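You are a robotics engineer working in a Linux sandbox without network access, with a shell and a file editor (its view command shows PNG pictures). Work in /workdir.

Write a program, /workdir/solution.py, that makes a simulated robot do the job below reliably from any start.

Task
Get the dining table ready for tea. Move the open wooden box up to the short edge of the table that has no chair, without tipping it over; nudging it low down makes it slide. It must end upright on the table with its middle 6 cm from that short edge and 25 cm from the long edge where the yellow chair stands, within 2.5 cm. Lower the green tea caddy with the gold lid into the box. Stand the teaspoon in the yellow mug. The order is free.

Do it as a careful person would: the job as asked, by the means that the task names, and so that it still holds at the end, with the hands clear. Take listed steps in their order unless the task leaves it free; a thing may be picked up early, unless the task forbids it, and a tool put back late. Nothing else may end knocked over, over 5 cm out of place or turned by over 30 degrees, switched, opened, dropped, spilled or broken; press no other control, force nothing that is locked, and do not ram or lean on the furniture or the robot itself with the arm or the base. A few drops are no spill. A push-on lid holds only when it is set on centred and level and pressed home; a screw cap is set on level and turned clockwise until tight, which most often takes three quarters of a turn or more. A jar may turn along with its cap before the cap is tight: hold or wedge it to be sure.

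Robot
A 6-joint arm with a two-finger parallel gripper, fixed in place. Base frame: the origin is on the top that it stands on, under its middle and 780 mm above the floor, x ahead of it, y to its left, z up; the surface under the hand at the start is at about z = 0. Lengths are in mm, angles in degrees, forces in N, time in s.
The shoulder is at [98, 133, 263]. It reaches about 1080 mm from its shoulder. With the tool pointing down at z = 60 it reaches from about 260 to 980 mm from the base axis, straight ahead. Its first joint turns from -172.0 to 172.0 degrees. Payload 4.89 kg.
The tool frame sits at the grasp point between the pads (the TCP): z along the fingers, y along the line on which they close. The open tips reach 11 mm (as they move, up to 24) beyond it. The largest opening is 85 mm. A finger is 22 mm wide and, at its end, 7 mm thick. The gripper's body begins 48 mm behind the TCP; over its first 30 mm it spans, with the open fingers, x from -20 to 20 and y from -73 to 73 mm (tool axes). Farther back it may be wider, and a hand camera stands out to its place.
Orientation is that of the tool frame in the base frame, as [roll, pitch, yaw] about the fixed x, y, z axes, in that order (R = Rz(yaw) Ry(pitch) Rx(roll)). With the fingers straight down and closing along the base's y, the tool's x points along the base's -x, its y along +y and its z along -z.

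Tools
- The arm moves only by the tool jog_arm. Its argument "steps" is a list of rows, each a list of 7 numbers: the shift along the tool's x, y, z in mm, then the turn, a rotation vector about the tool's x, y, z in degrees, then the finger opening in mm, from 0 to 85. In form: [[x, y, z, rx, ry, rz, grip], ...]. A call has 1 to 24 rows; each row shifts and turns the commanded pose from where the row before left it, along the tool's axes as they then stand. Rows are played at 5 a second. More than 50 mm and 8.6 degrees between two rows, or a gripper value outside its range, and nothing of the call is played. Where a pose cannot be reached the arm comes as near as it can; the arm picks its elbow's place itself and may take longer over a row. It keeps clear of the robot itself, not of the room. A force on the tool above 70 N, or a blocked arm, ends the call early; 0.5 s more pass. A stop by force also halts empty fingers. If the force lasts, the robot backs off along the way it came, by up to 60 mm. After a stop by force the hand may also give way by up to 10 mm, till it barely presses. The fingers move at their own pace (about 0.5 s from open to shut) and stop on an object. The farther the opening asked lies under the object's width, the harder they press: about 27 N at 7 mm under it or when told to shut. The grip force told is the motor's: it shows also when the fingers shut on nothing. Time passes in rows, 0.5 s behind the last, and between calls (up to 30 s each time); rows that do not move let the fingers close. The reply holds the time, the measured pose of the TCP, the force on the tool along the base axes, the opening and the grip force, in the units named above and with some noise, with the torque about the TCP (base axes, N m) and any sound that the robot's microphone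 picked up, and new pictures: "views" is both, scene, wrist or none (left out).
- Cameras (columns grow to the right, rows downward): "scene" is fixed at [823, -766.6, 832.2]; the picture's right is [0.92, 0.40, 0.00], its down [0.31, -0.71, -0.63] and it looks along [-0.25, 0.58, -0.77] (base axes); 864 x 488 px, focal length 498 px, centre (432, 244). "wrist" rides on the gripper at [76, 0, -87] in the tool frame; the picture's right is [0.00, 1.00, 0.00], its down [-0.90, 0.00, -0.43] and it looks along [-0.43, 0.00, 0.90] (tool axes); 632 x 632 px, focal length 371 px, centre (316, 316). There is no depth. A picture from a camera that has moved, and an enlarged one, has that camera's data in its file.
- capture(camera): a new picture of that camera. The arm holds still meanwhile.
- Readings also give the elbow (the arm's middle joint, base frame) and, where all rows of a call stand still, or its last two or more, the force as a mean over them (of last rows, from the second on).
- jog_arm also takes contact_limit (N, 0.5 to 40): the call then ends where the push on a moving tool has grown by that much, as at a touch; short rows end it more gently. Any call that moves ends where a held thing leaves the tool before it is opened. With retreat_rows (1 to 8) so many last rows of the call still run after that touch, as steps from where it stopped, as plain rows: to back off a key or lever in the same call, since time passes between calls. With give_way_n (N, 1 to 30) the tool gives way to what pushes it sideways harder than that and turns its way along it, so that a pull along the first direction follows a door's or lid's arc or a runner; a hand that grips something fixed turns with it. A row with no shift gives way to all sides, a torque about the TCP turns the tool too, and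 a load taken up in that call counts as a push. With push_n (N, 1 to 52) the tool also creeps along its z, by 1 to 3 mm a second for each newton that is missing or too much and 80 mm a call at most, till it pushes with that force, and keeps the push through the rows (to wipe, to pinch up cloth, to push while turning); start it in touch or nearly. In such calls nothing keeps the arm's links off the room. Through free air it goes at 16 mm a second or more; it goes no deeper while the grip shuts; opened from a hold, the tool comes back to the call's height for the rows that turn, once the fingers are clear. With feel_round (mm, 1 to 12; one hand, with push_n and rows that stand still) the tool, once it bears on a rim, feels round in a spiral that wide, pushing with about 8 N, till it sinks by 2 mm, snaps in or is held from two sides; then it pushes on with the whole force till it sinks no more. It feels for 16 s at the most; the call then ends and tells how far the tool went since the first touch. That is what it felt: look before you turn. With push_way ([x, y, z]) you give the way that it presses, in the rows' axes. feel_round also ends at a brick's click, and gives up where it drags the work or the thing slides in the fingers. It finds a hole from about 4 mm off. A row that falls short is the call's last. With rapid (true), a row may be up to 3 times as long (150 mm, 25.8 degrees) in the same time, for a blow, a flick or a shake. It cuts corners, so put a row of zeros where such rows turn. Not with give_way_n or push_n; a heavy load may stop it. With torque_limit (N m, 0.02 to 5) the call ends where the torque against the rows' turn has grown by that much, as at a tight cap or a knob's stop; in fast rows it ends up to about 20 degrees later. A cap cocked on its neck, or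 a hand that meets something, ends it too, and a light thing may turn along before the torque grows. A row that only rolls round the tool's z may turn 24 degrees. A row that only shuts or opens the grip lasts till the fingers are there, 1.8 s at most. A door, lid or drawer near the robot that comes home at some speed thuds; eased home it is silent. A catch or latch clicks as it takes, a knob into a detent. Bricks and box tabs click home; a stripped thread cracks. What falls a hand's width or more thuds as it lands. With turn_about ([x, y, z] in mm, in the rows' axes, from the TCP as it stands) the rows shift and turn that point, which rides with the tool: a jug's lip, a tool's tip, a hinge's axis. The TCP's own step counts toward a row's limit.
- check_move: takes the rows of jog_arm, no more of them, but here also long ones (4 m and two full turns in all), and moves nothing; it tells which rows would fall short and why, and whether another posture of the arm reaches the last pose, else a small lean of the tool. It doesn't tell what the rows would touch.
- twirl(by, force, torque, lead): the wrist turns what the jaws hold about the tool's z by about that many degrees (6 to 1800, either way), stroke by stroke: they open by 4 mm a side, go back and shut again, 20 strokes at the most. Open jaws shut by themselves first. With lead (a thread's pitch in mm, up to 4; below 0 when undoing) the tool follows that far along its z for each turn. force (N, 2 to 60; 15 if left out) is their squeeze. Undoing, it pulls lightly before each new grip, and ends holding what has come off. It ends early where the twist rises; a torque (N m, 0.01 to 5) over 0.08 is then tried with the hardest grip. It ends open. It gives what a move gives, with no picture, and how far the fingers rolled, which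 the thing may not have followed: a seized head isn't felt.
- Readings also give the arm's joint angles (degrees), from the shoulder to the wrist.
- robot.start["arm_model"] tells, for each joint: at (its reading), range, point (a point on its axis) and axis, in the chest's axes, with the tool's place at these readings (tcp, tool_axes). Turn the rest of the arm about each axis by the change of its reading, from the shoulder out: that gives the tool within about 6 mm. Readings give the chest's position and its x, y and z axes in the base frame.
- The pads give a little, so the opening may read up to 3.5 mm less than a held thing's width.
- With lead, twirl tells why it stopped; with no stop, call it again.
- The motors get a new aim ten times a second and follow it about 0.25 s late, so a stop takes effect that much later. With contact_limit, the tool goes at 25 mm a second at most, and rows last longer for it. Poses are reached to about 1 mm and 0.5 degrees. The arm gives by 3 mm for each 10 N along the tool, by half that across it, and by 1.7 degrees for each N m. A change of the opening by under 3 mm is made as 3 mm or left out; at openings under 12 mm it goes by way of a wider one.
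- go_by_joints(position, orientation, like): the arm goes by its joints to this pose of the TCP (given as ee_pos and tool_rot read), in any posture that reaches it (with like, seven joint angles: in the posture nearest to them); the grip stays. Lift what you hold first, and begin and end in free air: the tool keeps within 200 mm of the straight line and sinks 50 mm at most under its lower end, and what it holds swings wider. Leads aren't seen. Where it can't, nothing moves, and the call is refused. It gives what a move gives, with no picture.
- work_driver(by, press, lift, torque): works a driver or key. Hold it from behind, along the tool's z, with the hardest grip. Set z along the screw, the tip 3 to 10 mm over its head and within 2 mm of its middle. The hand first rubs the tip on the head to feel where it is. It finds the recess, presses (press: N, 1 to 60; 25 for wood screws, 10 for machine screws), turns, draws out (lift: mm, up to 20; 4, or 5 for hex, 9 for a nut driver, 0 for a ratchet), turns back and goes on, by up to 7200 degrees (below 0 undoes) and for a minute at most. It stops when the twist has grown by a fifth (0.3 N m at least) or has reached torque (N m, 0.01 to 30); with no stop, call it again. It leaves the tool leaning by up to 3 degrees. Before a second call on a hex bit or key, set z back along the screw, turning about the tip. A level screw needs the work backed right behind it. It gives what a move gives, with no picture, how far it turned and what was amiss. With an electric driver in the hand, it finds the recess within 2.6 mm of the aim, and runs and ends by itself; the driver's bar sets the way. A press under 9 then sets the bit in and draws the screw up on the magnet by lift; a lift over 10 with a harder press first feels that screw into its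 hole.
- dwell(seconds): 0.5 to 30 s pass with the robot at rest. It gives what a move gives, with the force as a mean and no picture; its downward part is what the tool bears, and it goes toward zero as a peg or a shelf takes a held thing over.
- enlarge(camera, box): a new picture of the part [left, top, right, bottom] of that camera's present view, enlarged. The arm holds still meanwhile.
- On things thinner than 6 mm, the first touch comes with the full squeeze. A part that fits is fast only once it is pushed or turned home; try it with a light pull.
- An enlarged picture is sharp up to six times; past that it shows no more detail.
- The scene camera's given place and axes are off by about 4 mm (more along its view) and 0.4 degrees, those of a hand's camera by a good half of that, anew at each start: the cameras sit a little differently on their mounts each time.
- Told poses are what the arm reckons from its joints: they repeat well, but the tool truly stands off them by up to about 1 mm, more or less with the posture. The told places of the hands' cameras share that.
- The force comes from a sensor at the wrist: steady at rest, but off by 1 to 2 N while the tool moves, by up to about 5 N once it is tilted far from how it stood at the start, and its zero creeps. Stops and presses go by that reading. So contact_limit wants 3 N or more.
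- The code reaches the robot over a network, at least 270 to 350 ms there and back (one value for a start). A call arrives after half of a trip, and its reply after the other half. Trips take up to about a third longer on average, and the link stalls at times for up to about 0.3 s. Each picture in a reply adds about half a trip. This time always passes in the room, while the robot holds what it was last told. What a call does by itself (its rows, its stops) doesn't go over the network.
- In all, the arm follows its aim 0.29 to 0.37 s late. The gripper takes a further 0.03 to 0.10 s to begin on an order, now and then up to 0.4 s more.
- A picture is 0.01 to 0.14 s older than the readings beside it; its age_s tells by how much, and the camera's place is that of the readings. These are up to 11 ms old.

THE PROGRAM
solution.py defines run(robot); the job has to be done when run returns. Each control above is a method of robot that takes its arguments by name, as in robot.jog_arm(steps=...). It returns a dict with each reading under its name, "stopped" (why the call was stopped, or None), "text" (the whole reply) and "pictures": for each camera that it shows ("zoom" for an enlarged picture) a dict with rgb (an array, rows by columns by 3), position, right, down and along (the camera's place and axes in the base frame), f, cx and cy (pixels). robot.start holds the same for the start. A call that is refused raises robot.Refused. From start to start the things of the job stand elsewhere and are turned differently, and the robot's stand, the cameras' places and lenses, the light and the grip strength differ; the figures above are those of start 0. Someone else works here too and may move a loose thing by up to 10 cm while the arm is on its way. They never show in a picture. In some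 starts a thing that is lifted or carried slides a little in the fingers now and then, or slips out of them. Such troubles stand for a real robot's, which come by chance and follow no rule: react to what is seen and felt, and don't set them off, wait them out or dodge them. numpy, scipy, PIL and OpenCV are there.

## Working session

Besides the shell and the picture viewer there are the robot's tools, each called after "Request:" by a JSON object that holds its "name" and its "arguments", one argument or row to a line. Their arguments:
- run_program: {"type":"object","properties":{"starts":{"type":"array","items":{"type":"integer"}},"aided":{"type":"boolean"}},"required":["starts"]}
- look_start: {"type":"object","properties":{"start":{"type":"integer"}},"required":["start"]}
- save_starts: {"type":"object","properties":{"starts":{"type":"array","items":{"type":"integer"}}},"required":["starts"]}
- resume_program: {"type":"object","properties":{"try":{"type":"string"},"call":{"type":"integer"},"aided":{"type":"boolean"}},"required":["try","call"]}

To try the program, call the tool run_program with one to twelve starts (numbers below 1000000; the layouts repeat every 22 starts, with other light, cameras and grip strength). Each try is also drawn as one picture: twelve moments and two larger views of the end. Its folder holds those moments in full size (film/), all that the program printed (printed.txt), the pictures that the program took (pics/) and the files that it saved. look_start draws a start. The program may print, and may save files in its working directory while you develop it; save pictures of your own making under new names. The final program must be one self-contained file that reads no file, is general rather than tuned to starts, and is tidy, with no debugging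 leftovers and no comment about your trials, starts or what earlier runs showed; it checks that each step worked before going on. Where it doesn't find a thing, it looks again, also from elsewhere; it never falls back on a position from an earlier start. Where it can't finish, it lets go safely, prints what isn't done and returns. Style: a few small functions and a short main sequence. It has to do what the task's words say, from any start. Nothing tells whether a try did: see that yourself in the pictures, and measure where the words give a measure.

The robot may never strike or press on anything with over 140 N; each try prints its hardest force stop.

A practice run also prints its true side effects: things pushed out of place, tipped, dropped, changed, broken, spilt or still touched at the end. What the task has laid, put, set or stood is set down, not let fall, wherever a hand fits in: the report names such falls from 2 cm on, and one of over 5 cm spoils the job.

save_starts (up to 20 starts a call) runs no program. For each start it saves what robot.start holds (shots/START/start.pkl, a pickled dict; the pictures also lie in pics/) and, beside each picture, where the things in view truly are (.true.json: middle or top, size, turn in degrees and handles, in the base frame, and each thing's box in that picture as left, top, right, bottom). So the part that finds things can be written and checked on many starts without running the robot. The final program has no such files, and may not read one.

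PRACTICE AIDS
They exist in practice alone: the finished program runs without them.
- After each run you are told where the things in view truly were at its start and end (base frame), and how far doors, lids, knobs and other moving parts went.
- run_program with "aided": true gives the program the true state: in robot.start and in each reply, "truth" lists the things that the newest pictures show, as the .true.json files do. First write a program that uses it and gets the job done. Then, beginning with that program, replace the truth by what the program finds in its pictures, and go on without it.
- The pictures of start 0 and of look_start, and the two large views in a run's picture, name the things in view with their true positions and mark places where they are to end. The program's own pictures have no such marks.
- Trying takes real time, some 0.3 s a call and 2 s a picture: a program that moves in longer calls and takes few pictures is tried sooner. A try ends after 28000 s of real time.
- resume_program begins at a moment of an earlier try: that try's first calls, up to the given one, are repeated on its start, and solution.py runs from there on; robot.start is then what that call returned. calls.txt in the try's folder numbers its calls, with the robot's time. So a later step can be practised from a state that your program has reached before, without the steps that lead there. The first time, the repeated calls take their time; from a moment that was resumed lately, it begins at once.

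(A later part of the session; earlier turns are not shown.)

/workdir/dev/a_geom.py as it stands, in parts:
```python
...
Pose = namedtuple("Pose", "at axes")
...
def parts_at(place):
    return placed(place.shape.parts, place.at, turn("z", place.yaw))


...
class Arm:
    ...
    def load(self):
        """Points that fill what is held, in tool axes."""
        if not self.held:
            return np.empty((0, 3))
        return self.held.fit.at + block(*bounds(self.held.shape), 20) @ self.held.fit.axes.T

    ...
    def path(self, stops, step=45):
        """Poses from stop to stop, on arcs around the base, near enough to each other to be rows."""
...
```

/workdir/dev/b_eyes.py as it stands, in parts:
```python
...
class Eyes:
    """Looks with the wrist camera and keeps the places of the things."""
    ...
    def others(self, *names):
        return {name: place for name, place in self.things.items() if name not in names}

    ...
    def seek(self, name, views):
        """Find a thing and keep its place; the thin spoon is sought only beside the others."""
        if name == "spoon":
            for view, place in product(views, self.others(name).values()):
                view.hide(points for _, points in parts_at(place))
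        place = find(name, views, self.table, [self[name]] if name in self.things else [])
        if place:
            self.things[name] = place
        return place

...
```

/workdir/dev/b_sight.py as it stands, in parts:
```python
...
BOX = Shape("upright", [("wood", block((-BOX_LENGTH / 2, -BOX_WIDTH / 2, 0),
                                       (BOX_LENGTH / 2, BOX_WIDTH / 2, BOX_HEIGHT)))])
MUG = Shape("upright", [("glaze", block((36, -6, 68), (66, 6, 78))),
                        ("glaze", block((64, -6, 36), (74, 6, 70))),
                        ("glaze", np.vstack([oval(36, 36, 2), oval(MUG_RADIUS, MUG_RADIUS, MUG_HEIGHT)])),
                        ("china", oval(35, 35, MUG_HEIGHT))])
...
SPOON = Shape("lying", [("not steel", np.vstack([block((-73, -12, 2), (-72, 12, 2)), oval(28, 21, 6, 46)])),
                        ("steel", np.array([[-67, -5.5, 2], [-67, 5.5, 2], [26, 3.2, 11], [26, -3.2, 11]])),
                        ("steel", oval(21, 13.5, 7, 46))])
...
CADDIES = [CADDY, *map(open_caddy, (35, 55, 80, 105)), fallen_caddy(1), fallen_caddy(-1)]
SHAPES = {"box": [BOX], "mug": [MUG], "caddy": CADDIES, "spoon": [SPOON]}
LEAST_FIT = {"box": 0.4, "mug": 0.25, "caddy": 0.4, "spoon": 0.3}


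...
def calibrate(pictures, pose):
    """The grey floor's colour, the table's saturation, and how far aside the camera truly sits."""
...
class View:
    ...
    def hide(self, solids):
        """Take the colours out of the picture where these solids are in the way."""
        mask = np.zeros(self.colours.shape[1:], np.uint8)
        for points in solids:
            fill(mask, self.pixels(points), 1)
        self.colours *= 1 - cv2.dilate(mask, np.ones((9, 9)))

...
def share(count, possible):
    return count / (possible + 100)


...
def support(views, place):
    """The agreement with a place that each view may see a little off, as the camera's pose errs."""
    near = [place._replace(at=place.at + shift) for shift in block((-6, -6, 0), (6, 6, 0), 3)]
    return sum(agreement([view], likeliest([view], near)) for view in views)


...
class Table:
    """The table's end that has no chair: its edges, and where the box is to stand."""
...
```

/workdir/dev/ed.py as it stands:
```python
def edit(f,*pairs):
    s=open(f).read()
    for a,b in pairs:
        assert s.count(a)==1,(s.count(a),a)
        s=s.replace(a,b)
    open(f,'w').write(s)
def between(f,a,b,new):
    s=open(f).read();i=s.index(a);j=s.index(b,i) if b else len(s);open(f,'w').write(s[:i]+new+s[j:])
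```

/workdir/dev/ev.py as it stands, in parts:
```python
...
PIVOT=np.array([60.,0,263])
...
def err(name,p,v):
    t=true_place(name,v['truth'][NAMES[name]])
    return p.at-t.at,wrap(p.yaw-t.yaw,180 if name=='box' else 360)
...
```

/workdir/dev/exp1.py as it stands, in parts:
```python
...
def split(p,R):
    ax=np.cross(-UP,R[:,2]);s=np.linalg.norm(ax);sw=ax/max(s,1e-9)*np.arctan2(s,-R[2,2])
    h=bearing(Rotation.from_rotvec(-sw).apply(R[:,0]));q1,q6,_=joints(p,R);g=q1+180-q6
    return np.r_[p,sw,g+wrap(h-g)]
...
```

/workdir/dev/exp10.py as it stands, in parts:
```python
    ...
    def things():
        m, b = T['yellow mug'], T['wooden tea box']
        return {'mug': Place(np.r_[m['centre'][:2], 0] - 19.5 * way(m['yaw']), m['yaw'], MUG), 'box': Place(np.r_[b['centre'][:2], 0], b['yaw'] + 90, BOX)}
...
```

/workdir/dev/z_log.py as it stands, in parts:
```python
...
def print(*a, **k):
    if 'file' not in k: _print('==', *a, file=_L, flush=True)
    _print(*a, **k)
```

```bash
cd /workdir && cat dev/c_task.py
```

```text
# ---------------------------------------------------------------- handling

def roomiest(arm, options, hover, things, purpose):
    """Of (pose, merit) options, the pose that best leaves room to come down to it."""
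    rooms = [min(arm.room([raised(pose, height) for height in np.linspace(0, hover, 4)], things),
                 arm.off_body(pose)) for pose, _ in options]
    scores = [min(room, 20) + merit if room > 2 else -np.inf for room, (_, merit) in zip(rooms, options)]
    if max(scores) == -np.inf:
        raise NoRoom(f"there is no room to {purpose}")
    return options[np.argmax(scores)][0]


def free_spots(arm, eyes):
    """Points of the table near the hand, well off its edges, its things and the box's goal."""
    things = {**eyes.things, "goal": eyes.table.goal}
    spots = block((-300, -300, 0), (300, 300, 0), 50) + arm.pose.at * [1, 1, 0]
    return sorted(spots, key=lambda spot: 0.2 * gap(spot, arm.pose.at) - min(
        150, eyes.table.margin(spot), clearance(spot[None], things), gap(spot, arm.pivot) - 300))[:8]


def approach(arm, eyes, name, plan, hover, low=0):
    """Come down to a pose planned on a thing, which may get moved meanwhile."""
    confirmed = 0
    for _ in range(6):
        arm.travel(raised(plan(arm, eyes), hover), eyes.things)
        if eyes.stayed(name, 15) or confirmed:
            pose = plan(arm, eyes)
            arm.travel(raised(pose, hover), eyes.things)
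            if not arm.feel(raised(pose, low)) and (eyes.stayed(name, 7) or confirmed > 1):
                return pose
            arm.move(raised(pose, hover))
        before = eyes[name]
        eyes.inspect(name)
        confirmed = confirmed + 1 if gap(before.at, eyes[name].at) < 12 else 0
        if confirmed > 2:
            break
    raise Trouble(f"the way to the {name} is blocked")


def drag(arm, eyes, name):
    """Draw a lying thing that is hemmed in into the open, with the shut fingertips on top."""
    def plan(arm, eyes):
        top = eyes[name].at + bounds(eyes[name].shape)[1][2] * UP
        options = [(Pose(top - axes @ [aside, 0, tip_reach(0)], axes), -0.2 * abs(tilt) - abs(aside))
                   for heading in range(0, 360, 15) for tilt, aside in ((0, 0), (15, 6), (-15, -6))
                   for axes in [attitude(heading, tilt)]]
        return roomiest(arm, options, 110, eyes.others(name), f"drag the {name}")

    def openness(shift):
        return min(clearance(points + shift, eyes.others(name)), eyes.table.margin(points + shift).min() + 40)

    arm.grip(0)
    pose = approach(arm, eyes, name, plan, 110, 10)
    if not arm.feel(raised(pose, -12), step=2):
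        raise Trouble(f"the fingertips did not find the {name}")
    points = bulk(eyes[name])
    shift = max((70 * way(angle) for angle in range(0, 360, 15)),
                key=lambda shift: 3 * openness(shift / 3) + openness(shift))
    arm.play(arm.path([arm.pose, Pose(arm.pose.at + shift, pose.axes)], 6), push_n=4)
    arm.move(arm.at_height(arm.pose, 160))
    eyes.inspect(name)


def reach_for(arm, eyes, name, opening, plan, hover, low=0):
    """Come down to a lying thing with open fingers; where there is no room, make some first."""
    arm.grip(opening)
    if not attempt(plan, arm, eyes):
        drag(arm, eyes, name)
        arm.grip(opening)
    return approach(arm, eyes, name, plan, hover, low)


def take(arm, eyes, name, opening, widths):
    """Shut the fingers on a thing, which centres it between them, and make sure of the grip."""
    arm.grip(opening)
    if not widths[0] < arm.width < widths[1]:
        raise Trouble(f"the fingers did not get the {name}")
    place, (at, axes) = eyes.things.pop(name), arm.pose
    yaw = place.yaw + wrap(bearing(axes[:, 1]) - place.yaw, 90)
    fit = Pose((place.at - at) @ axes * [1, 0, 1], axes.T @ turn("z", yaw))
    arm.held = Held(name, place.shape, arm.width, fit, arm.pose)


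def set_down(arm, depth, force=4):
    """Lower what is held until it stands."""
    if not arm.feel(raised(arm.pose, -depth), force=force, step=3):
        raise Trouble(f"the {arm.held.name} did not come to stand")


def release(arm, opening):
    arm.grip(opening)
    clear = backed(arm.pose, 60)
    arm.move(clear, arm.at_height(clear, clear.at[2] + 50), step=20)


def put_back(arm, eyes):
    arm.travel(raised(arm.held.origin, 120), eyes.things)
    arm.feel(raised(arm.held.origin, -5), step=5)


def let_go(arm, eyes):
    """Set what is held down on the table, or else right below, and raise the open hand."""
    if arm.held:
        landed = attempt(land_caddy if arm.held.shape.state == "shut" else put_back, arm, eyes)
        if arm.held and not landed:
            arm.feel(raised(arm.pose, -arm.pose.at[2]))
    arm.grip(min(OPEN, max(arm.opening, arm.width + 20)))
    arm.move(arm.at_height(arm.pose, 240))


# ---------------------------------------------------------------- the spoon

def plan_spoon_grip(arm, eyes):
    """A pinch near the handle's end, tilted toward the bowl as far as there is room."""
    spoon = eyes["spoon"]
    hold = spoon.at - (SPOON_LENGTH / 2 - SPOON_HOLD) * way(spoon.yaw)
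    options = [(Pose(hold - axes @ PAD_CORNER, axes), 0.5 * tilt - 0.7 * abs(askew))
               for tilt, askew in product((30, 20, 10, 0, -10), (0, 6, -6, 12, -12))
               for axes in [attitude(spoon.yaw + askew, tilt)]]
    return roomiest(arm, options, 120, eyes.others("spoon"), "pinch the spoon")


def plan_spoon_stand(arm, eyes):
    """The pose that stands the held spoon on the mug's floor, leaning as it will stay."""
    mug, options = eyes["mug"], []
    for aside in range(-120, 121, 20):
        heading = bearing(arm.pivot - mug.at) + aside
        pose = arm.holding([SPOON_LENGTH / 2, 0, 5], mug.at + 12 * way(heading) + MUG_FLOOR * UP,
                           turn("z", heading) @ turn("y", 90 - SPOON_LEAN))
        options.append((pose, -0.05 * abs(aside)))
    return roomiest(arm, options, OVER_MUG, eyes.others("mug"), "stand the spoon in the mug")


def pick_spoon(arm, eyes):
    """Find the table with the fingertips on both sides of the handle, and pinch it."""
    pose = reach_for(arm, eyes, "spoon", SPOON_OPENING, plan_spoon_grip, 110, 14)
    if not arm.feel(raised(pose, -6), step=2) or arm.pose.at[2] > pose.at[2] + 9:
        raise Trouble("the fingertips did not find the table")
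    arm.move(raised(arm.pose, 1))
    take(arm, eyes, "spoon", 0, (4, 18))
    eyes.spoon_was_taken = True
    arm.move(raised(arm.pose, 40), step=15)


def stand_spoon(arm, eyes):
    """Take the spoon by its handle and set it down in the mug, bowl first."""
    eyes.inspect("mug")
    if spoon_stands(eyes):
        return
    pick_spoon(arm, eyes)
    approach(arm, eyes, "mug", plan_spoon_stand, OVER_MUG, 30)
    set_down(arm, 50, force=3)
    eyes.things["spoon"] = eyes["mug"]._replace(shape=STOOD_SPOON)
    release(arm, SPOON_OPENING)
    eyes.inspect("mug")


# ---------------------------------------------------------------- the caddy

def upright_poses(arm, at, yaw):
    """The two poses with the fingers down and closing across a yaw, the less wound one favoured."""
    poses = [Pose(at, attitude(heading)) for heading in (yaw, yaw + 180)]
    return [(pose, -0.01 * abs(arm.posture(pose)[1])) for pose in poses]


def plan_caddy_grip(arm, eyes):
    """The pose that takes the caddy by the two sides that have neither tab nor hinge."""
    options = upright_poses(arm, eyes["caddy"].at + CADDY_HOLD * UP, eyes["caddy"].yaw)
    return roomiest(arm, options, OVER_BOX, eyes.others("caddy"), "take the caddy")


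def plan_caddy_drop(arm, eyes):
    """The pose that stands the caddy amid the box, the fingers toward its ends."""
    options = upright_poses(arm, eyes["box"].at + (CADDY_HOLD + BOX_WALL) * UP, eyes["box"].yaw + 90)
    return roomiest(arm, options, OVER_BOX, eyes.others("box", "caddy"), "lower the caddy into the box")


def lower_caddy(arm, eyes):
    """Lower the caddy into the box until it stands on the box's floor."""
    eyes.inspect("box")
    mend_caddy(arm, eyes)
    if caddy_is_in(eyes):
        return
    arm.grip(OPEN)
    plan_caddy_drop(arm, eyes)
    arm.feel(approach(arm, eyes, "caddy", plan_caddy_grip, 70, 6), step=2)
    take(arm, eyes, "caddy", CADDY_GRIP, (68, 80))
    eyes.lid_in_doubt = True
    arm.move(raised(arm.pose, OVER_BOX), step=15)
    eyes.look()
    approach(arm, eyes, "box", plan_caddy_drop, OVER_BOX, 35)
    set_down(arm, 45, force=5)
    eyes.lid_in_doubt = arm.pose.at[2] > CADDY_HOLD + BOX_WALL + 15
    eyes.things["caddy"] = Place(eyes["box"].at, eyes["box"].yaw + 90, CADDY)
    release(arm, OPEN)
    eyes.inspect("caddy")


def land_caddy(arm, eyes):
    """Touch down a caddy that may hang by its lid, and draw its hinge back until it stands."""
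    arm.held = arm.held._replace(shape=HANGING_CADDY)
    back = -way(bearing(arm.pose.axes @ arm.held.fit.axes[:, 0]))
    options = [(Pose(spot - 40 * back + 150 * UP, arm.pose.axes), -rank)
               for rank, spot in enumerate(free_spots(arm, eyes))]
    pose = roomiest(arm, options, 60, eyes.things, "set the caddy down")
    arm.travel(raised(pose, 60), eyes.things)
    set_down(arm, 150, force=3)
    at, axes = arm.pose
    arm.feel(*[Pose(at + drawn * back - drawn ** 2 / 240 * UP, axes) for drawn in (20, 40, 60)], force=8)


def plan_fallen_grip(arm, eyes):
    """A grip on the lying caddy's body, the hand leaning toward the lid."""
    caddy = eyes["caddy"]
    at = caddy.at + 5 * way(caddy.yaw) + 63 * UP
    options = [(Pose(at, attitude(caddy.yaw, -35)), 5), (Pose(at, attitude(caddy.yaw + 180, 35)), 0)]
    return roomiest(arm, options, 65, eyes.others("caddy"), "take the fallen caddy")


def right_caddy(arm, eyes):
    """Lift a fallen caddy, turn its lid up and set it down."""
    reach_for(arm, eyes, "caddy", OPEN, plan_fallen_grip, 65)
    take(arm, eyes, "caddy", CADDY_GRIP, (66, 80))
    arm.move(raised(arm.pose, 50), step=15)
    options = [(arm.holding(FOOT, spot, turn("z", yaw) @ turn("y", -90)), -rank)
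               for rank, spot in enumerate(free_spots(arm, eyes)) for yaw in range(0, 360, 30)]
    pose = roomiest(arm, options, 110, eyes.things, "stand the caddy up")
    spot = pose.at + pose.axes @ (arm.held.fit.at + arm.held.fit.axes @ FOOT)
    arm.travel(raised(pose, 40), eyes.things)
    set_down(arm, 55)
    eyes.things["caddy"] = Place(spot, 0, CADDY)
    release(arm, OPEN)


def shut_caddy(arm, eyes):
    """Sweep an open lid shut from behind its hinge, and press it home."""
    caddy = eyes["caddy"]
    hinge = caddy.at + turn("z", caddy.yaw) @ HINGE + BOX_WALL * caddy_is_in(eyes) * UP
    axes = attitude(bearing(arm.pivot - caddy.at))
    stops = [Pose(hinge + ahead * way(caddy.yaw) + (up + tip_reach(0)) * UP, axes)
             for ahead, up in ((-75, 95), (-75, 55), (20, 55), (42, 35), (52, 15), (52, -5))]
    arm.grip(0)
    arm.travel(stops[0], eyes.things)
    arm.feel(*stops[1:], force=7, step=4)
    eyes.lid_in_doubt = arm.pose.at[2] > stops[-2].at[2]
    arm.move(arm.at_height(arm.pose, 220))


def mend_caddy(arm, eyes):
    """Make sure that the caddy stands with its lid shut; after a slip it may not."""
    for _ in range(4):
        eyes.inspect("caddy")
        if caddy_is_shut(eyes):
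            return
        (right_caddy if eyes.state("caddy") == "fallen" else shut_caddy)(arm, eyes)
    raise Trouble("the caddy does not stand with its lid shut")


# ---------------------------------------------------------------- the box

def box_track(box, goal, side):
    """The box's places on a gentle curve that ends level with the goal, or at it."""
    most = abs((goal.at - box.at) @ way(box.yaw + side)) / 8
    twist = np.clip(wrap(goal.yaw - box.yaw, 180), -most, most)
    ahead = turn("z", box.yaw + side + twist / 2)
    length = max(1, (goal.at - box.at) @ way(box.yaw + side + twist))
    swerve = np.clip((goal.at - box.at) @ ahead[:, 1] / length, -length / 2400, length / 2400)
    track = []
    for part in np.linspace(0, 1, 12):
        bow = part * (1 - part)
        aside = swerve * part ** 2 * (3 - 2 * part) - np.radians(twist) * bow / 2
        track.append(Place(box.at + length * ahead @ [part, aside, 0],
                           box.yaw + twist * part + np.degrees(6 * swerve * bow), BOX))
    return track


def pushing(box, side, lean, back=0):
    """The pose with two fingertips low on one wall of the box, or so far back from it."""
    depth = back + (BOX_WIDTH if side % 180 else BOX_LENGTH) / 2
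    axes = attitude(box.yaw + side + 180, -15, lean)
    tips = axes @ [-11, 0, tip_reach(PUSH_OPENING)]
    lowest = (hand_points(PUSH_OPENING) @ axes[2]).min()
    return Pose(box.at - depth * way(box.yaw + side) - tips * [1, 1, 0] + (12 - lowest) * UP, axes)


def rate_push(arm, box, goal, side, things):
    """A push on one wall: its merit (< 0: no room), its poses, and the box's new place."""
    track, options = box_track(box, goal, side), []
    swept = np.vstack([bulk(place) for place in track])
    for lean in (0, 15, -15, 30, -30):
        poses = [pushing(box, side, lean, 14)] + [pushing(place, side, lean) for place in track]
        room = arm.room(poses + [raised(poses[0], 60), raised(poses[0], 110), raised(poses[-1], 110)], things)
        options.append((min(room, clearance(swept, things), 20) - 0.2 * abs(lean), poses, track[-1]))
    return max(options, key=lambda option: option[0])


def bystanders(eyes):
    return eyes.others("box", "caddy" if caddy_is_in(eyes) else None)


def choose_side(arm, eyes):
    """The way of the first of the one or two pushes that take the box to its goal."""
    box, goal, things = eyes["box"], eyes.table.goal, bystanders(eyes)
    misses = {side: (goal.at - box.at) @ way(box.yaw + side) for side in (0, 180, 90, 270)}
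    sides = [side for side, miss in misses.items() if miss >= min(5, max(misses.values()))]
    options = []
    for rank, side in enumerate(sides):
        merit, _, after = rate_push(arm, box, goal, side, things)
        rest = [rate_push(arm, after, goal, other, things)[0] for other in sides
                if other != side and gap(after.at, goal.at) > 5]
        if merit > 0:
            options.append((min([merit, *rest]) - 5 * rank, box.yaw + side))
    if not options:
        raise NoRoom("there is no room to push the box")
    return max(options)[1]


def plan_push(arm, eyes, heading):
    """The poses of a push on the wall that faces away from a heading, and the box's new place."""
    box = eyes["box"]
    side = 90 * round((heading - box.yaw) / 90)
    merit, poses, after = rate_push(arm, box, eyes.table.goal, side, bystanders(eyes))
    if merit < -5:
        raise Trouble("there is no longer room for the push")
    return poses, after


def slide_box(arm, eyes):
    """Nudge the box low down, along and then toward the short edge."""
    for _ in range(6):
        eyes.inspect("box")
        if box_is_there(eyes, 6):
            return
        arm.grip(PUSH_OPENING)
        heading = choose_side(arm, eyes)
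        approach(arm, eyes, "box", lambda arm, eyes: plan_push(arm, eyes, heading)[0][0], 110)
        poses, after = plan_push(arm, eyes, heading)
        if arm.feel(*poses[1:], force=15, step=15):
            raise Trouble("the box met something")
        clear = Pose(arm.pose.at + 14 * way(bearing(arm.pose.axes[:, 0])), arm.pose.axes)
        arm.move(clear, arm.at_height(clear, clear.at[2] + 110), step=25)
        if caddy_is_in(eyes):
            eyes.things["caddy"] = eyes["caddy"]._replace(at=after.at)
        eyes.things["box"] = after


# ---------------------------------------------------------------- the job

def spoon_stands(eyes):
    return eyes.state("spoon") == "stood"


def caddy_is_in(eyes):
    return {"caddy", "box"} <= eyes.things.keys() and clearance(eyes["caddy"].at[None], {"box": eyes["box"]}) < -25


def caddy_is_shut(eyes):
    return eyes.state("caddy") == "shut" and not eyes.lid_in_doubt


def caddy_is_done(eyes):
    return caddy_is_in(eyes) and caddy_is_shut(eyes)


def box_is_there(eyes, tolerance=14):
    return "box" in eyes.things and gap(eyes["box"].at, eyes.table.goal.at) < tolerance


STEPS = [("stand the teaspoon in the mug", stand_spoon, spoon_stands),
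         ("lower the caddy into the box", lower_caddy, caddy_is_done),
         ("move the box to the table's edge", slide_box, box_is_there)]


def attempt(step, *arguments):
    """Run a step; tell whether it went through."""
    try:
        step(*arguments)
    except Trouble as trouble:
        print(f"Trouble: {trouble}.")
        return False
    return True


def persist(step, is_done, arm, eyes):
    """Try a step until it is done or has no room; after each trouble let go and take stock."""
    for _ in range(4):
        try:
            if not is_done(eyes):
                step(arm, eyes)
        except Trouble as trouble:
            print(f"Trouble: {trouble}.")
            attempt(let_go, arm, eyes)
            attempt(eyes.survey)
            if isinstance(trouble, NoRoom):
                return


def run(robot):
    arm = Arm(robot)
    eyes = Eyes(robot, arm)
    attempt(eyes.survey)
    for _ in range(4):
        for _, step, is_done in STEPS:
            persist(step, is_done, arm, eyes)
        if not attempt(eyes.review):
            attempt(eyes.survey)
        undone = [words for words, _, is_done in STEPS if not is_done(eyes)]
        if not undone:
            break
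    print("Not done: " + "; ".join(undone) if undone else "The table is ready for tea.")
```

```bash
cd /workdir && cat dev/z_log.py dev/ev.py dev/ev4.py dev/ev7.py dev/pics.py dev/res.py build.sh; ls runs | tail -20; ls runs/039_start77
```

```text
import pickle, sys
_L = open('log.txt', 'w')
_n = [0]
_T = {}
def _log(*a): print(*a, file=_L, flush=True)
def _dev_shoot(self):
    r = self.robot.capture(camera='wrist'); _n[0] += 1
    if not _T: _T.update({t['name']: t for t in self.robot.start.get('truth', [])})
    old = dict(_T); _T.update({t['name']: t for t in r.get('truth', [])})
    ch = [f"[{k.split()[-1]} {t['centre']} y{t.get('yaw')} t{t.get('tilt')}]" for k, t in _T.items() if k in old and 'centre' in t and np.abs(np.subtract(t['centre'], old[k]['centre'])).max() > 2]
    pic = dict(r['pictures']['wrist']); rgb = pic.pop('rgb'); pic['png'] = cv2.imencode('.jpg', rgb, [1, 98])[1]
    f = sys._getframe(1); tags = []
    while f and f.f_code.co_name != 'run':
        tags.append(f.f_code.co_name + (' ' + str(f.f_locals['name']) if f.f_code.co_name in ('inspect', 'stayed') else '')); f = f.f_back
    tags = [t for t in tags if t not in ('look', 'sweep', 'attempt', 'new')]
    h = self.arm.held
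    pickle.dump(dict(pic=pic, truth=dict(_T), tag=(tags + [''])[0], pose=tuple(self.arm.pose), width=self.arm.width, held=h and (h.name, h.shape.state, tuple(h.fit)), known={k: (v.at, v.yaw, v.shape.state) for k, v in self.things.items()}), open(f'v{_n[0]:02d}.pkl', 'wb'))
    _log(f"v{_n[0]:02d}", '<'.join(tags[:1] + tags[-1:]), round(self.arm.state['clock']), np.round(self.arm.state['ee_pos']).astype(int), self.arm.width, *ch)
    return r['pictures']['wrist'], self.arm.pose, self.arm.width
Eyes.shoot = _dev_shoot
def _wrap(owner, name, fmt):
    old = owner[name] if isinstance(owner, dict) else getattr(owner, name)
    def new(*a, **k):
        r = old(*a, **k); _log('   ', name, fmt(a, k, r)); return r
    if isinstance(owner, dict): owner[name] = new
    else: setattr(owner, name, new)
_p = lambda p: p and f"{p.at[:2].round(1)} {wrap(p.yaw):.1f} {p.shape.state}"
_wrap(globals(), 'find', lambda a, k, r: f"{a[0]} {_p(r)} {r and round(share(*support(a[1], r)), 2)}")
_wrap(Eyes, 'stayed', lambda a, k, r: f"{r} {_p(a[0].things[a[1]])}")
_wrap(globals(), 'floor_pattern', lambda a, k, r: f"{r:.3f}")
_wrap(Arm, 'feel', lambda a, k, r: f"{r} left {(a[0].pose.at - a[-1].at).round(1)} F{a[0].state['contact_force']} w{a[0].width}")
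_attempt = attempt
def attempt(step, *a):
    r = _attempt(step, *a); return r
_play = Arm.play
def _dev_play(self, poses, **k):
    try:
        return _play(self, poses, **k)
    finally:
        for line in self.state['text'].splitlines():
            if 'reach' in line or 'sound' in line or 'heard' in line:
                _log('   !!', line[-150:], np.round(self.state['ee_pos']), np.round(self.state['tool_rot']), np.round(self.state['joint angles']), 'aim', poses[-1].at.round(), poses[-1].axes[:, 2].round(2), poses[-1].axes[:, 0].round(2))
Arm.play = _dev_play
_print = print
def print(*a, **k):
    if 'file' not in k: _print('==', *a, file=_L, flush=True)
    _print(*a, **k)
import sys,time;sys.path.insert(0,'dev')
from data import *
from types import SimpleNamespace as NS
exec(open('dev/a_geom.py').read());exec(open('dev/b_truth.py').read().split('class Eyes')[0]);exec(open('dev/b_sight.py').read());exec(open('dev/b_eyes.py').read())
PIVOT=np.array([60.,0,263])
def view(v,light): return View(v['pic'],Pose(*v['pose']),v['width'],light)
def err(name,p,v):
    t=true_place(name,v['truth'][NAMES[name]])
    return p.at-t.at,wrap(p.yaw-t.yaw,180 if name=='box' else 360)
def setup(r):
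    V=run_views(r);n=next(i for i,v in enumerate(V+[{'tag':''}]) if v['tag']!='survey')
    light=calibrate([v['pic'] for v in V[:n]],Pose(*V[n-1]['pose']));views=[view(v,light) for v in V[:n]]
    return V,light,views,Table(views,PIVOT)
def draw(im,vw,parts,col):
    for paint,pts in parts:
        if paint.startswith('not'): continue
        h=cv2.convexHull(np.int32(np.clip(vw.pixels(pts),-3000,3000)*16));cv2.polylines(im,[h],True,col,1,cv2.LINE_AA,4)
    return im
import re
exec(open('dev/ev.py').read())
import sys
for r in sorted(glob.glob(sys.argv[1])):
    if not os.path.exists(r+'/log.txt'): continue
    cur=None
    for line in open(r+'/log.txt'):
        m=re.match(r'v(\d+) (.*?)<',line)
        if m: cur=int(m.group(1)),m.group(2); continue
        m=re.match(r'\s+find (\w+) \[\s*(\S+)\s+(\S+)\s*\] (\S+) (\w+) (\S+)',line)
        if m:
            name=m.group(1); T=pickle.load(open(f'{r}/v{cur[0]:02d}.pkl','rb'))['truth']
            if NAMES[name] not in T: continue
            t=true_place(name,T[NAMES[name]]); e=np.hypot(float(m.group(2))-t.at[0],float(m.group(3))-t.at[1]); a=wrap(float(m.group(4))-t.yaw,180 if name=='box' else 360)
            lim=(9,4) if cur[1]!='survey' else (16,12)
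            if e>lim[0] or (abs(a)>lim[1] and name!='mug' and not (name=='caddy' and abs(T[NAMES[name]]['centre'][2]-54)<2)): print(r,cur,name,round(e),round(a),m.group(5),m.group(6))
import sys, glob, pickle, cv2, numpy as np
sys.path.insert(0, '/workdir'); sys.path.insert(0, '/workdir/dev')
from solution import *
from pics import load
for run in sorted(glob.glob('/workdir/runs/' + sys.argv[1])):
    files = sorted(glob.glob(run + '/v*.pkl'), key=lambda f: int(f.split('/v')[-1][:-4]))
    if len(files) < 6: continue
    first = [load(f) for f in files[:5]]
    if 'pose' not in first[0]: continue
    cal = calibrate([d['pic'] for d in first], Pose(*first[-1]['pose']))
    n = 0; prev = None; out = []
    def area(f):
        d = load(f); v = View(d['pic'], Pose(*d['pose']), d['width'], cal)
        return v.colours[GREEN][100:420, 120:512].sum()
    for f in files[5:]:
        d = pickle.load(open(f, 'rb'))
        if not d.get('held') or d['held'][0] != 'caddy' or d['held'][1] != 'shut': prev = f; ref = None; continue
        n += 1
        if n > 8: break
        if ref is None: ref = area(prev); out.append(f'| ref {ref:.0f} tab{round(d["held"][2][1][0,0]):+d}')
        t = d['truth']['green tea caddy']
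        out.append(f"{area(f) / ref:.2f}" + (f"(t{t['tilt']})" if t['tilt'] > 2 else ''))
    print(run[-11:].replace('start', ''), *out)
import sys, pickle, cv2, numpy as np
def load(p):
    d = pickle.load(open(p,'rb')); d['pic']['rgb'] = cv2.imdecode(d['pic']['png'], 1); return d
if __name__ == '__main__':
    ims=[]
    for a in sys.argv[1:]:
        r, vs = a.split(':')
        for v in vs.split(','):
            d = load(f'/workdir/runs/{r.split("_")[0]}_start{r.split("_")[1]}/v{int(v):02d}.pkl')
            im = d['pic']['rgb'][..., ::-1].copy(); im = cv2.resize(im, (420,420), interpolation=cv2.INTER_AREA)
            cv2.putText(im, f"{r} v{v} {d['tag']}", (4,14), 0, .45, (255,255,255), 1); ims.append(im)
    while len(ims)%4 and len(ims)>4: ims.append(np.zeros_like(ims[0]))
    rows=[np.hstack(ims[i:i+4]) for i in range(0,len(ims),4)]
    cv2.imwrite('/tmp/m.png', np.vstack(rows))
import sys, glob, pickle, numpy as np
for run in sorted(glob.glob('/workdir/runs/' + sys.argv[1]), key=lambda r: int(r.split('start')[-1])):
    files = sorted(glob.glob(run + '/v*.pkl'), key=lambda f: int(f.split('/v')[-1][:-4]))
    a, b = (pickle.load(open(f, 'rb'))['truth'] for f in (files[2], files[-1]))
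    c = lambda T, n: np.array(T[n]['centre'])
    mark = c(a, 'yellow mug')[:2] + [-233, -489]; box = c(b, 'wooden tea box')[:2]
    tr = [l[12:50].strip() for l in open(run + '/log.txt') if l.startswith('== Trouble')]
    print(run.split('start')[-1], 'mark %.0f words %.0f' % (np.hypot(*(box - mark)), np.hypot(*(box - mark - [-16.6, -1.4]))), 'caddy', c(b, 'green tea caddy')[2], 'spoon', c(b, 'teaspoon')[2], 'views', len(files), tr[:6])
cd /workdir; cat dev/a_geom.py dev/b_sight.py dev/b_eyes.py dev/c_task.py "$@" > solution.py; python3 -m pyflakes solution.py 2>/dev/null; python3 -c "import ast;ast.parse(open('solution.py').read())"; wc -l solution.py
037_start74
037_start9
038_start42
038_start46
038_start59
038_start7
038_start72
038_start9
039_start76
039_start77
039_start78
039_start79
039_start80
039_start81
039_start82
039_start83
039_start84
039_start85
039_start86
039_start87
calls.txt
film
film.png
log.txt
pics
printed.txt
solution.py
v01.pkl
v02.pkl
v03.pkl
v04.pkl
v05.pkl
v06.pkl
v07.pkl
v08.pkl
v09.pkl
v10.pkl
v11.pkl
v12.pkl
v13.pkl
v14.pkl
v15.pkl
v16.pkl
v17.pkl
v18.pkl
v19.pkl
v20.pkl
v21.pkl
v22.pkl
v23.pkl
v24.pkl
v25.pkl
v26.pkl
v27.pkl
v28.pkl
v29.pkl
v30.pkl
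v31.pkl
v32.pkl
v33.pkl
v34.pkl
v35.pkl
v36.pkl
v37.pkl
v38.pkl
v39.pkl
v40.pkl
v41.pkl
v42.pkl
v43.pkl
v44.pkl
v45.pkl
v46.pkl
v47.pkl
v48.pkl
v49.pkl
v50.pkl
v51.pkl
v52.pkl
v53.pkl
v54.pkl
v55.pkl
v56.pkl
```

```bash
cd /workdir && head -60 runs/039_start77/log.txt | cut -c1-200; python3 dev/pics.py 039_77:1,2,3,4,5; cat dev/data.py dev/b_truth.py
```

```text
v01 survey<survey 4 [252 526 520] 85.2
v02 survey<survey 8 [519 321 520] 85.2
v03 survey<survey 12 [620   0 521] 85.2
v04 survey<survey 16 [ 517 -320  521] 85.2
v05 survey<survey 19 [ 252 -527  521] 85.2
    find box [ 653.4 -269.8] 44.7 upright 0.76
    find mug [ 460.1 -290.1] -20.5 upright 0.42
    find caddy [ 459.6 -292.3] 26.6 shut 0.7
    find spoon [ 800.1 -384.9] -36.8 lying 0.67
v06 inspect mug<persist 31 [ 485 -308  261] 85.2
    find mug [ 458.9 -293.7] -10.7 upright 0.48
v07 stayed spoon<persist 41 [ 771 -361  136] 31.6
    stayed True [ 795.  -383.3] -36.4 lying
    feel False left [-0.3  0.1 -1. ] F[0.1, -0.4, 0.1] w31.6
v08 stayed spoon<persist 58 [ 763 -362   38] 31.6
    stayed True [ 795.6 -382.8] -36.7 lying
    feel True left [ 0.7 -0.4  5.6] F[0.2, -0.2, 1.0] w31.6
== Trouble: there is no room to stand the spoon in the mug.
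    feel True left [-0.5  0.9  5.3] F[0.5, -0.2, 1.1] w10.4
v09 survey<persist 89 [ 251 -526  521] 85.2 [teaspoon [788.0, -389.0, 6.0] y-138.0 t0]
v10 survey<persist 93 [ 518 -321  520] 85.2
v11 survey<persist 96 [620  -1 519] 85.2
v12 survey<persist 100 [518 321 522] 85.2
v13 survey<persist 104 [251 525 520] 85.2
    find box [ 652.4 -269.5] -135.1 upright 0.76
    find mug [ 465.7 -287.7] -117.0 upright 0.42
    find caddy [ 459.4 -292.1] 26.2 shut 0.71
    find spoon [ 793.6 -388.8] -47.5 lying 0.68
v14 inspect mug<persist 119 [ 490 -305  259] 85.2
    find mug [ 462.5 -291.2] -105.2 upright 0.48
    floor_pattern 0.007
v15 inspect box<persist 122 [ 680 -282  260] 85.2
    find box [ 651.4 -272.6] 45.2 upright 0.83
v16 inspect caddy<persist 126 [ 484 -310  261] 85.2
    find caddy [ 458.9 -292.7] 26.2 shut 0.95
== Trouble: there is no room to take the caddy.
v17 survey<persist 133 [ 251 -526  520] 85.2
v18 survey<persist 136 [ 518 -322  520] 85.2
v19 survey<persist 140 [619   0 520] 85.2
v20 survey<persist 144 [519 321 522] 85.2
v21 survey<persist 148 [252 526 520] 85.2
    find box [ 652.9 -269.4] 45.1 upright 0.76
    find mug [ 465.1 -287.9] -114.5 upright 0.43
    find caddy [ 459.4 -292.1] 26.8 shut 0.71
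    find spoon [ 794.3 -389.6] -47.5 lying 0.66
v22 inspect mug<persist 163 [ 488 -306  259] 85.2
    find mug [ 458.8 -294.1] -10.0 upright 0.48
    floor_pattern 0.008
v23 inspect box<persist 167 [ 681 -282  260] 85.2
    find box [ 651.6 -272.5] 45.3 upright 0.82
== Trouble: there is no room to push the box.
v24 survey<persist 178 [ 252 -528  520] 85.2
v25 survey<persist 182 [ 519 -322  520] 85.2
v26 survey<persist 186 [617   1 518] 85.2
v27 survey<persist 190 [518 321 522] 85.2
v28 survey<persist 193 [250 526 520] 85.2
    find box [ 652.7 -269.9] 44.8 upright 0.76
    find mug [874.4 -46.8] -44.7 upright 0.84
    find caddy [ 459.6 -291.9] 26.5 shut 0.71
    find spoon [ 794.1 -389.4] -47.9 lying 0.68
import glob,pickle,cv2,numpy as np,os
def load(f):
    d=pickle.load(open(f,'rb'));d['pic']=dict(d['pic']);d['pic']['rgb']=cv2.imdecode(d['pic'].pop('png'),1);d['file']=f
    return d
def run_views(run): return [load(f) for f in sorted(glob.glob(f'{run}/v*.pkl'))]
RUNS=sorted(glob.glob('runs/007_start*')+glob.glob('runs/008_start*'))
def tile(ims,cols,w):
    ims=[cv2.resize(i,(w,round(i.shape[0]*w/i.shape[1])),interpolation=cv2.INTER_AREA if i.shape[1]>w else cv2.INTER_CUBIC) for i in ims]
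    h=max(i.shape[0] for i in ims)
    ims=[np.pad(i,((0,h-i.shape[0]),(0,0),(0,0))) for i in ims]
    while len(ims)%cols: ims.append(np.zeros_like(ims[0]))
    return np.vstack([np.hstack(ims[i:i+cols]) for i in range(0,len(ims),cols)])
def save(name,rgb): cv2.imwrite(name,rgb[...,::-1])
NAMES={"box":"wooden tea box","caddy":"green tea caddy","mug":"yellow mug","spoon":"teaspoon"}
def true_place(name,t):
    c=np.array([*t['centre'][:2],0.])
    return {"box":Place(c,t['yaw']+90),"caddy":Place(c,t['yaw']-90),"mug":Place(c-19.5*way(t['yaw']),t['yaw']),"spoon":Place(c,t['yaw']+90)}[name]._replace(shape=SHAPES[name][0])
```

View /tmp/m.png

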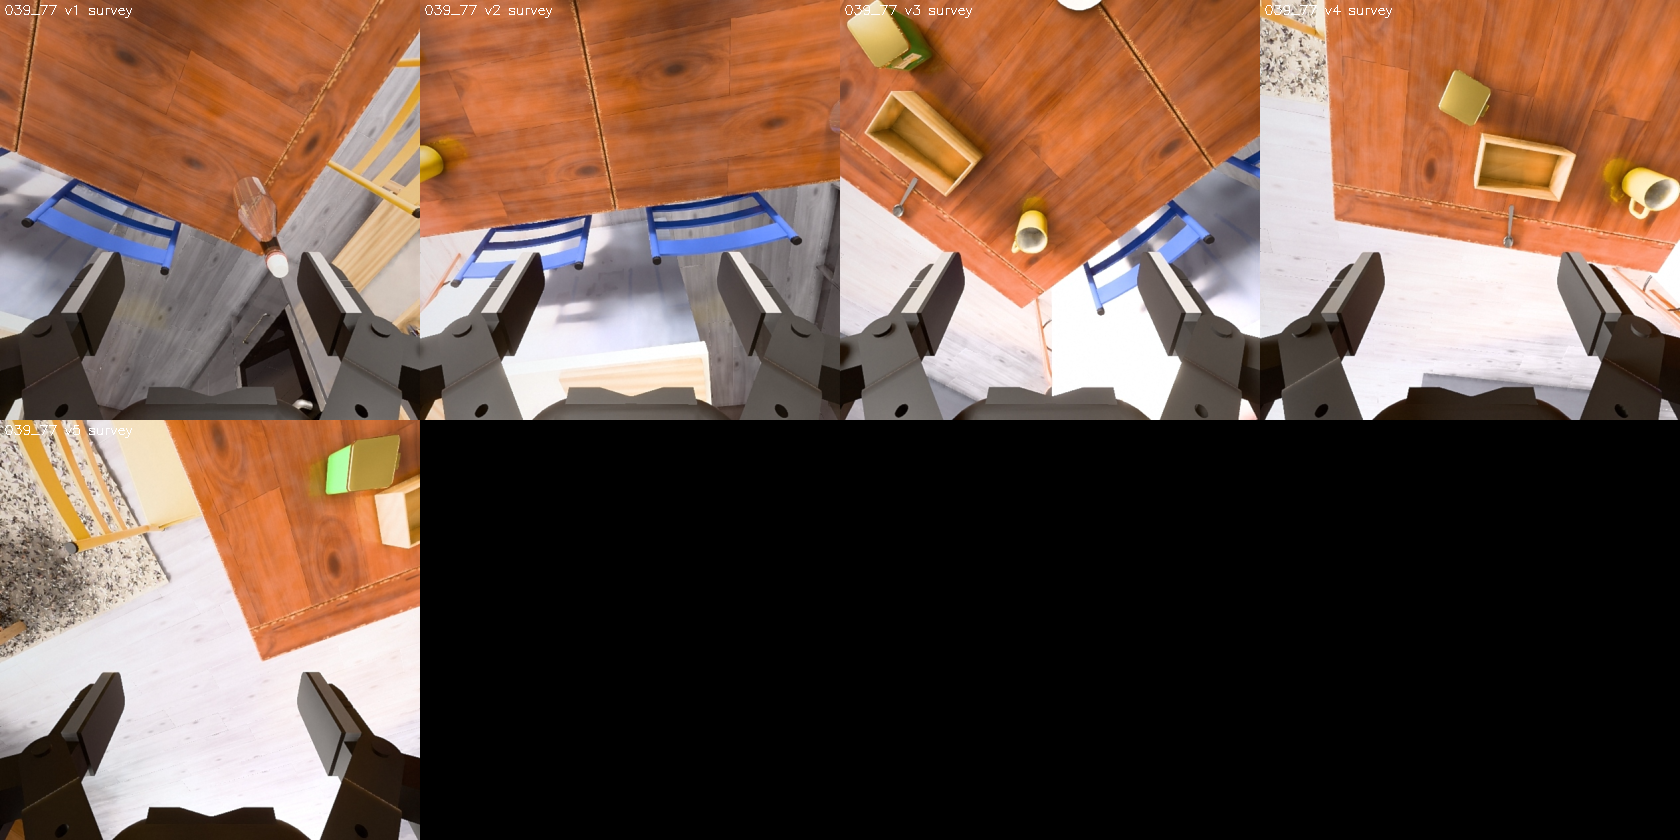

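```bash
cd /workdir && python3 - <<'E'
import sys; sys.path.insert(0,'dev')
from ed import *
edit('dev/b_sight.py', ('''SHAPES = {"box": [BOX], "mug": [MUG], "caddy": CADDIES, "spoon": [SPOON]}
LEAST_FIT = {"box": 0.4, "mug": 0.25, "caddy": 0.4, "spoon": 0.3}
''','''SHAPES = {"box": [BOX], "caddy": CADDIES, "mug": [MUG], "spoon": [SPOON]}
LEAST_FIT = {"box": 0.4, "caddy": 0.4, "mug": 0.25, "spoon": 0.3}
LOOKALIKES = {"box": [], "caddy": [], "mug": ["box", "caddy"], "spoon": ["box", "caddy", "mug"]}
'''))
edit('dev/b_eyes.py', ('''        """Find a thing and keep its place; the thin spoon is sought only beside the others."""
        if name == "spoon":
            for view, place in product(views, self.others(name).values()):
                view.hide(points for _, points in parts_at(place))
''','''        """Find a thing beside those that could be taken for it, and keep its place."""
        for view, other in product(views, self.things.keys() & LOOKALIKES[name]):
            view.hide(points for _, points in parts_at(self[other]))
'''))
E
sh build.sh dev/z_log.py
cat > dev/ev8.py <<'E'
import sys, re
exec(open('dev/ev.py').read())
seen=set()
for r in sorted(glob.glob('runs/'+sys.argv[1]))[::-1]:
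    s=r.split('start')[-1]
    if s in seen or int(s)%2!=int(sys.argv[2]): continue
    fs=sorted(glob.glob(r+'/v0[1-5].pkl'))
    if len(fs)<5: continue
    V=[load(f) for f in fs]
    if 'pose' not in V[0] or V[0]['tag']!='survey' or abs(V[2]['pose'][0][2]-520)>5: continue
    seen.add(s)
    light=calibrate([v['pic'] for v in V],Pose(*V[-1]['pose'])); views=[view(v,light) for v in V]
    e=Eyes(None,None); e.table=Table(views,PIVOT); out=[]
    for name in SHAPES:
        p=e.seek(name,views)
        if not p: out.append(f'{name} NONE'); continue
        d,a=err(name,p,V[-1]); d=np.hypot(*d[:2])
        out.append(f"{name} {d:.0f}/{a:.0f}/{share(*support(views,p)):.2f}"+(' !!!' if d>16 or (abs(a)>12 and name!='mug') or p.shape is not SHAPES[name][0] else ''))
    print(r[5:].replace('start',''),*out,flush=True)
E
(OMP_NUM_THREADS=1 timeout 550 python3 dev/ev8.py '0[23]*' 0 > /tmp/e0.txt 2>&1 &) ; OMP_NUM_THREADS=1 timeout 550 python3 dev/ev8.py '0[23]*' 1 > /tmp/e1.txt 2>&1; sleep 15; cat /tmp/e0.txt /tmp/e1.txt
```

```text
1151 solution.py
039_86 box 2/-0/0.94 caddy 2/0/0.72 mug 2/-0/0.91 spoon 3/1/0.65
039_84 box 3/0/0.90 caddy 1/2/0.85 mug 2/-1/0.89 spoon 3/0/0.76
039_82 box 3/0/0.95 caddy 2/2/0.64 mug 2/-1/0.80 spoon 1/-0/0.72
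039_80 box 3/-0/0.90 caddy 2/-0/0.75 mug 1/2/0.88 spoon 4/0/0.76
039_78 box 1/-1/0.94 caddy 2/-0/0.83 mug 2/-1/0.90 spoon 1/0/0.68
039_76 box 2/-1/0.85 caddy 3/-1/0.77 mug 1/0/0.86 spoon 1/1/0.60
037_74 box 3/0/0.80 caddy 2/0/0.84 mug 1/-0/0.90 spoon 3/1/0.56
037_72 box 1/-0/0.90 caddy 3/-1/0.73 mug 4/0/0.90 spoon 2/1/0.74
037_70 box 1/0/0.91 caddy 3/4/0.71 mug 1/-1/0.82 spoon 2/1/0.58
037_46 box 3/-1/0.91 caddy 3/-1/0.80 mug 1/-0/0.86 spoon 3/-0/0.68
037_42 box 5/-0/0.91 caddy 6/-0/0.71 mug 5/-1/0.90 spoon 4/-0/0.72
029_68 box 1/-1/0.74 caddy 1/-1/0.82 mug 2/1/0.71 spoon 2/-0/0.71
029_66 box 5/-0/0.94 caddy 5/-1/0.78 mug 6/-1/0.81 spoon 5/-0/0.66
029_64 box 3/-0/0.90 caddy 1/-0/0.71 mug 2/0/0.90 spoon 4/0/0.60
029_50 box 4/0/0.92 caddy 4/-1/0.79 mug 2/1/0.91 spoon 3/-0/0.72
028_62 box 3/-0/0.94 caddy 2/1/0.87 mug 1/2/0.91 spoon 2/0/0.78
028_60 box 5/-0/0.83 caddy 6/1/0.57 mug 3/1/0.67 spoon 4/0/0.73
028_58 box 2/-0/0.93 caddy 2/0/0.78 mug 1/2/0.90 spoon 1/1/0.80
028_56 box 3/-0/0.93 caddy 4/0/0.83 mug 2/4/0.92 spoon 2/1/0.64
028_54 box 5/-0/0.94 caddy 4/-1/0.81 mug 4/0/0.89 spoon 3/1/0.65
028_52 box 4/-1/0.92 caddy 5/-1/0.86 mug 7/0/0.92 spoon 7/-0/0.63
026_48 box 2/0/0.93 caddy 2/2/0.73 mug 3/1/0.90 spoon 1/0/0.59
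026_44 box 3/0/0.96 caddy 1/2/0.65 mug 2/1/0.88 spoon 1/-0/0.73
026_40 box 7/-0/0.74 caddy 4/-0/0.81 mug 8/0/0.89 spoon 5/0/0.64
025_2 box 3/-0/0.87 caddy 2/1/0.83 mug 3/-1/0.91 spoon 5/0/0.76
025_0 box 5/0/0.91 caddy 3/-2/0.79 mug 4/1/0.89 spoon 5/0/0.72
021_20 box 3/0/0.91 caddy 1/1/0.74 mug 3/1/0.83 spoon 4/-0/0.62
039_87 box 5/-1/0.94 caddy 2/1/0.83 mug 2/0/0.91 spoon 3/-0/0.72
039_85 box 5/-0/0.90 caddy 2/-0/0.83 mug 3/-1/0.83 spoon 3/-0/0.73
039_83 box 6/-0/0.95 caddy 6/-1/0.84 mug 6/0/0.93 spoon 4/0/0.77
039_81 box 2/0/0.94 caddy 3/2/0.85 mug 2/-1/0.93 spoon 2/-1/0.72
039_79 box 6/-0/0.91 caddy 5/-1/0.79 mug 7/-0/0.88 spoon 5/-1/0.79
039_77 box 5/-0/0.77 caddy 4/1/0.70 mug 6/-1/0.84 spoon 6/0/0.64
037_9 box 3/-0/0.92 caddy 2/0/0.80 mug 3/1/0.92 spoon 2/0/0.79
037_7 box 7/0/0.88 caddy 4/-2/0.71 mug 5/-1/0.75 spoon 5/-0/0.68
037_59 box 8/0/0.89 caddy 6/2/0.83 mug 8/-1/0.92 spoon 6/0/0.70
031_75 box 3/-0/0.93 caddy 3/0/0.74 mug 5/-1/0.80 spoon 3/-0/0.69
031_73 box 3/-0/0.92 caddy 0/-1/0.74 mug 2/-1/0.83 spoon 0/-0/0.66
031_69 box 5/0/0.70 caddy 6/0/0.69 mug 6/-1/0.58 spoon 6/0/0.59
031_65 box 6/1/0.84 caddy 1/1/0.79 mug 4/2/0.77 spoon 2/1/0.52
029_71 box 2/0/0.96 caddy 2/-2/0.84 mug 3/-1/0.90 spoon 3/0/0.64
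029_67 box 1/-1/0.92 caddy 2/1/0.79 mug 3/-0/0.91 spoon 1/-0/0.78
029_63 box 4/-0/0.88 caddy 5/-1/0.81 mug 4/-1/0.92 spoon 3/-1/0.69
028_61 box 2/-0/0.88 caddy 2/-0/0.75 mug 4/3/0.86 spoon 1/0/0.76
028_57 box 0/-1/0.91 caddy 1/-2/0.77 mug 3/-1/0.89 spoon 1/-1/0.65
028_55 box 6/-1/0.92 caddy 3/1/0.85 mug 4/2/0.91 spoon 3/0/0.67
028_53 box 1/0/0.95 caddy 2/0/0.79 mug 2/-1/0.84 spoon 2/-0/0.78
026_51 box 8/-0/0.93 caddy 8/-1/0.76 mug 10/-0/0.89 spoon 9/-0/0.70
026_49 box 2/0/0.95 caddy 3/-0/0.85 mug 4/1/0.92 spoon 4/-0/0.75
026_47 box 5/0/0.88 caddy 4/-1/0.80 mug 3/0/0.91 spoon 4/-0/0.76
026_45 box 5/-0/0.88 caddy 5/0/0.75 mug 4/-2/0.86 spoon 5/-1/0.74
026_43 box 2/1/0.95 caddy 1/1/0.82 mug 3/0/0.92 spoon 3/0/0.72
026_41 box 5/-1/0.88 caddy 4/-0/0.82 mug 5/-2/0.88 spoon 5/-0/0.69
025_3 box 2/-1/0.86 caddy 2/1/0.78 mug 2/-0/0.88 spoon 1/1/0.75
021_19 box 2/-0/0.81 caddy 4/1/0.83 mug 5/1/0.78 spoon 4/1/0.77
```

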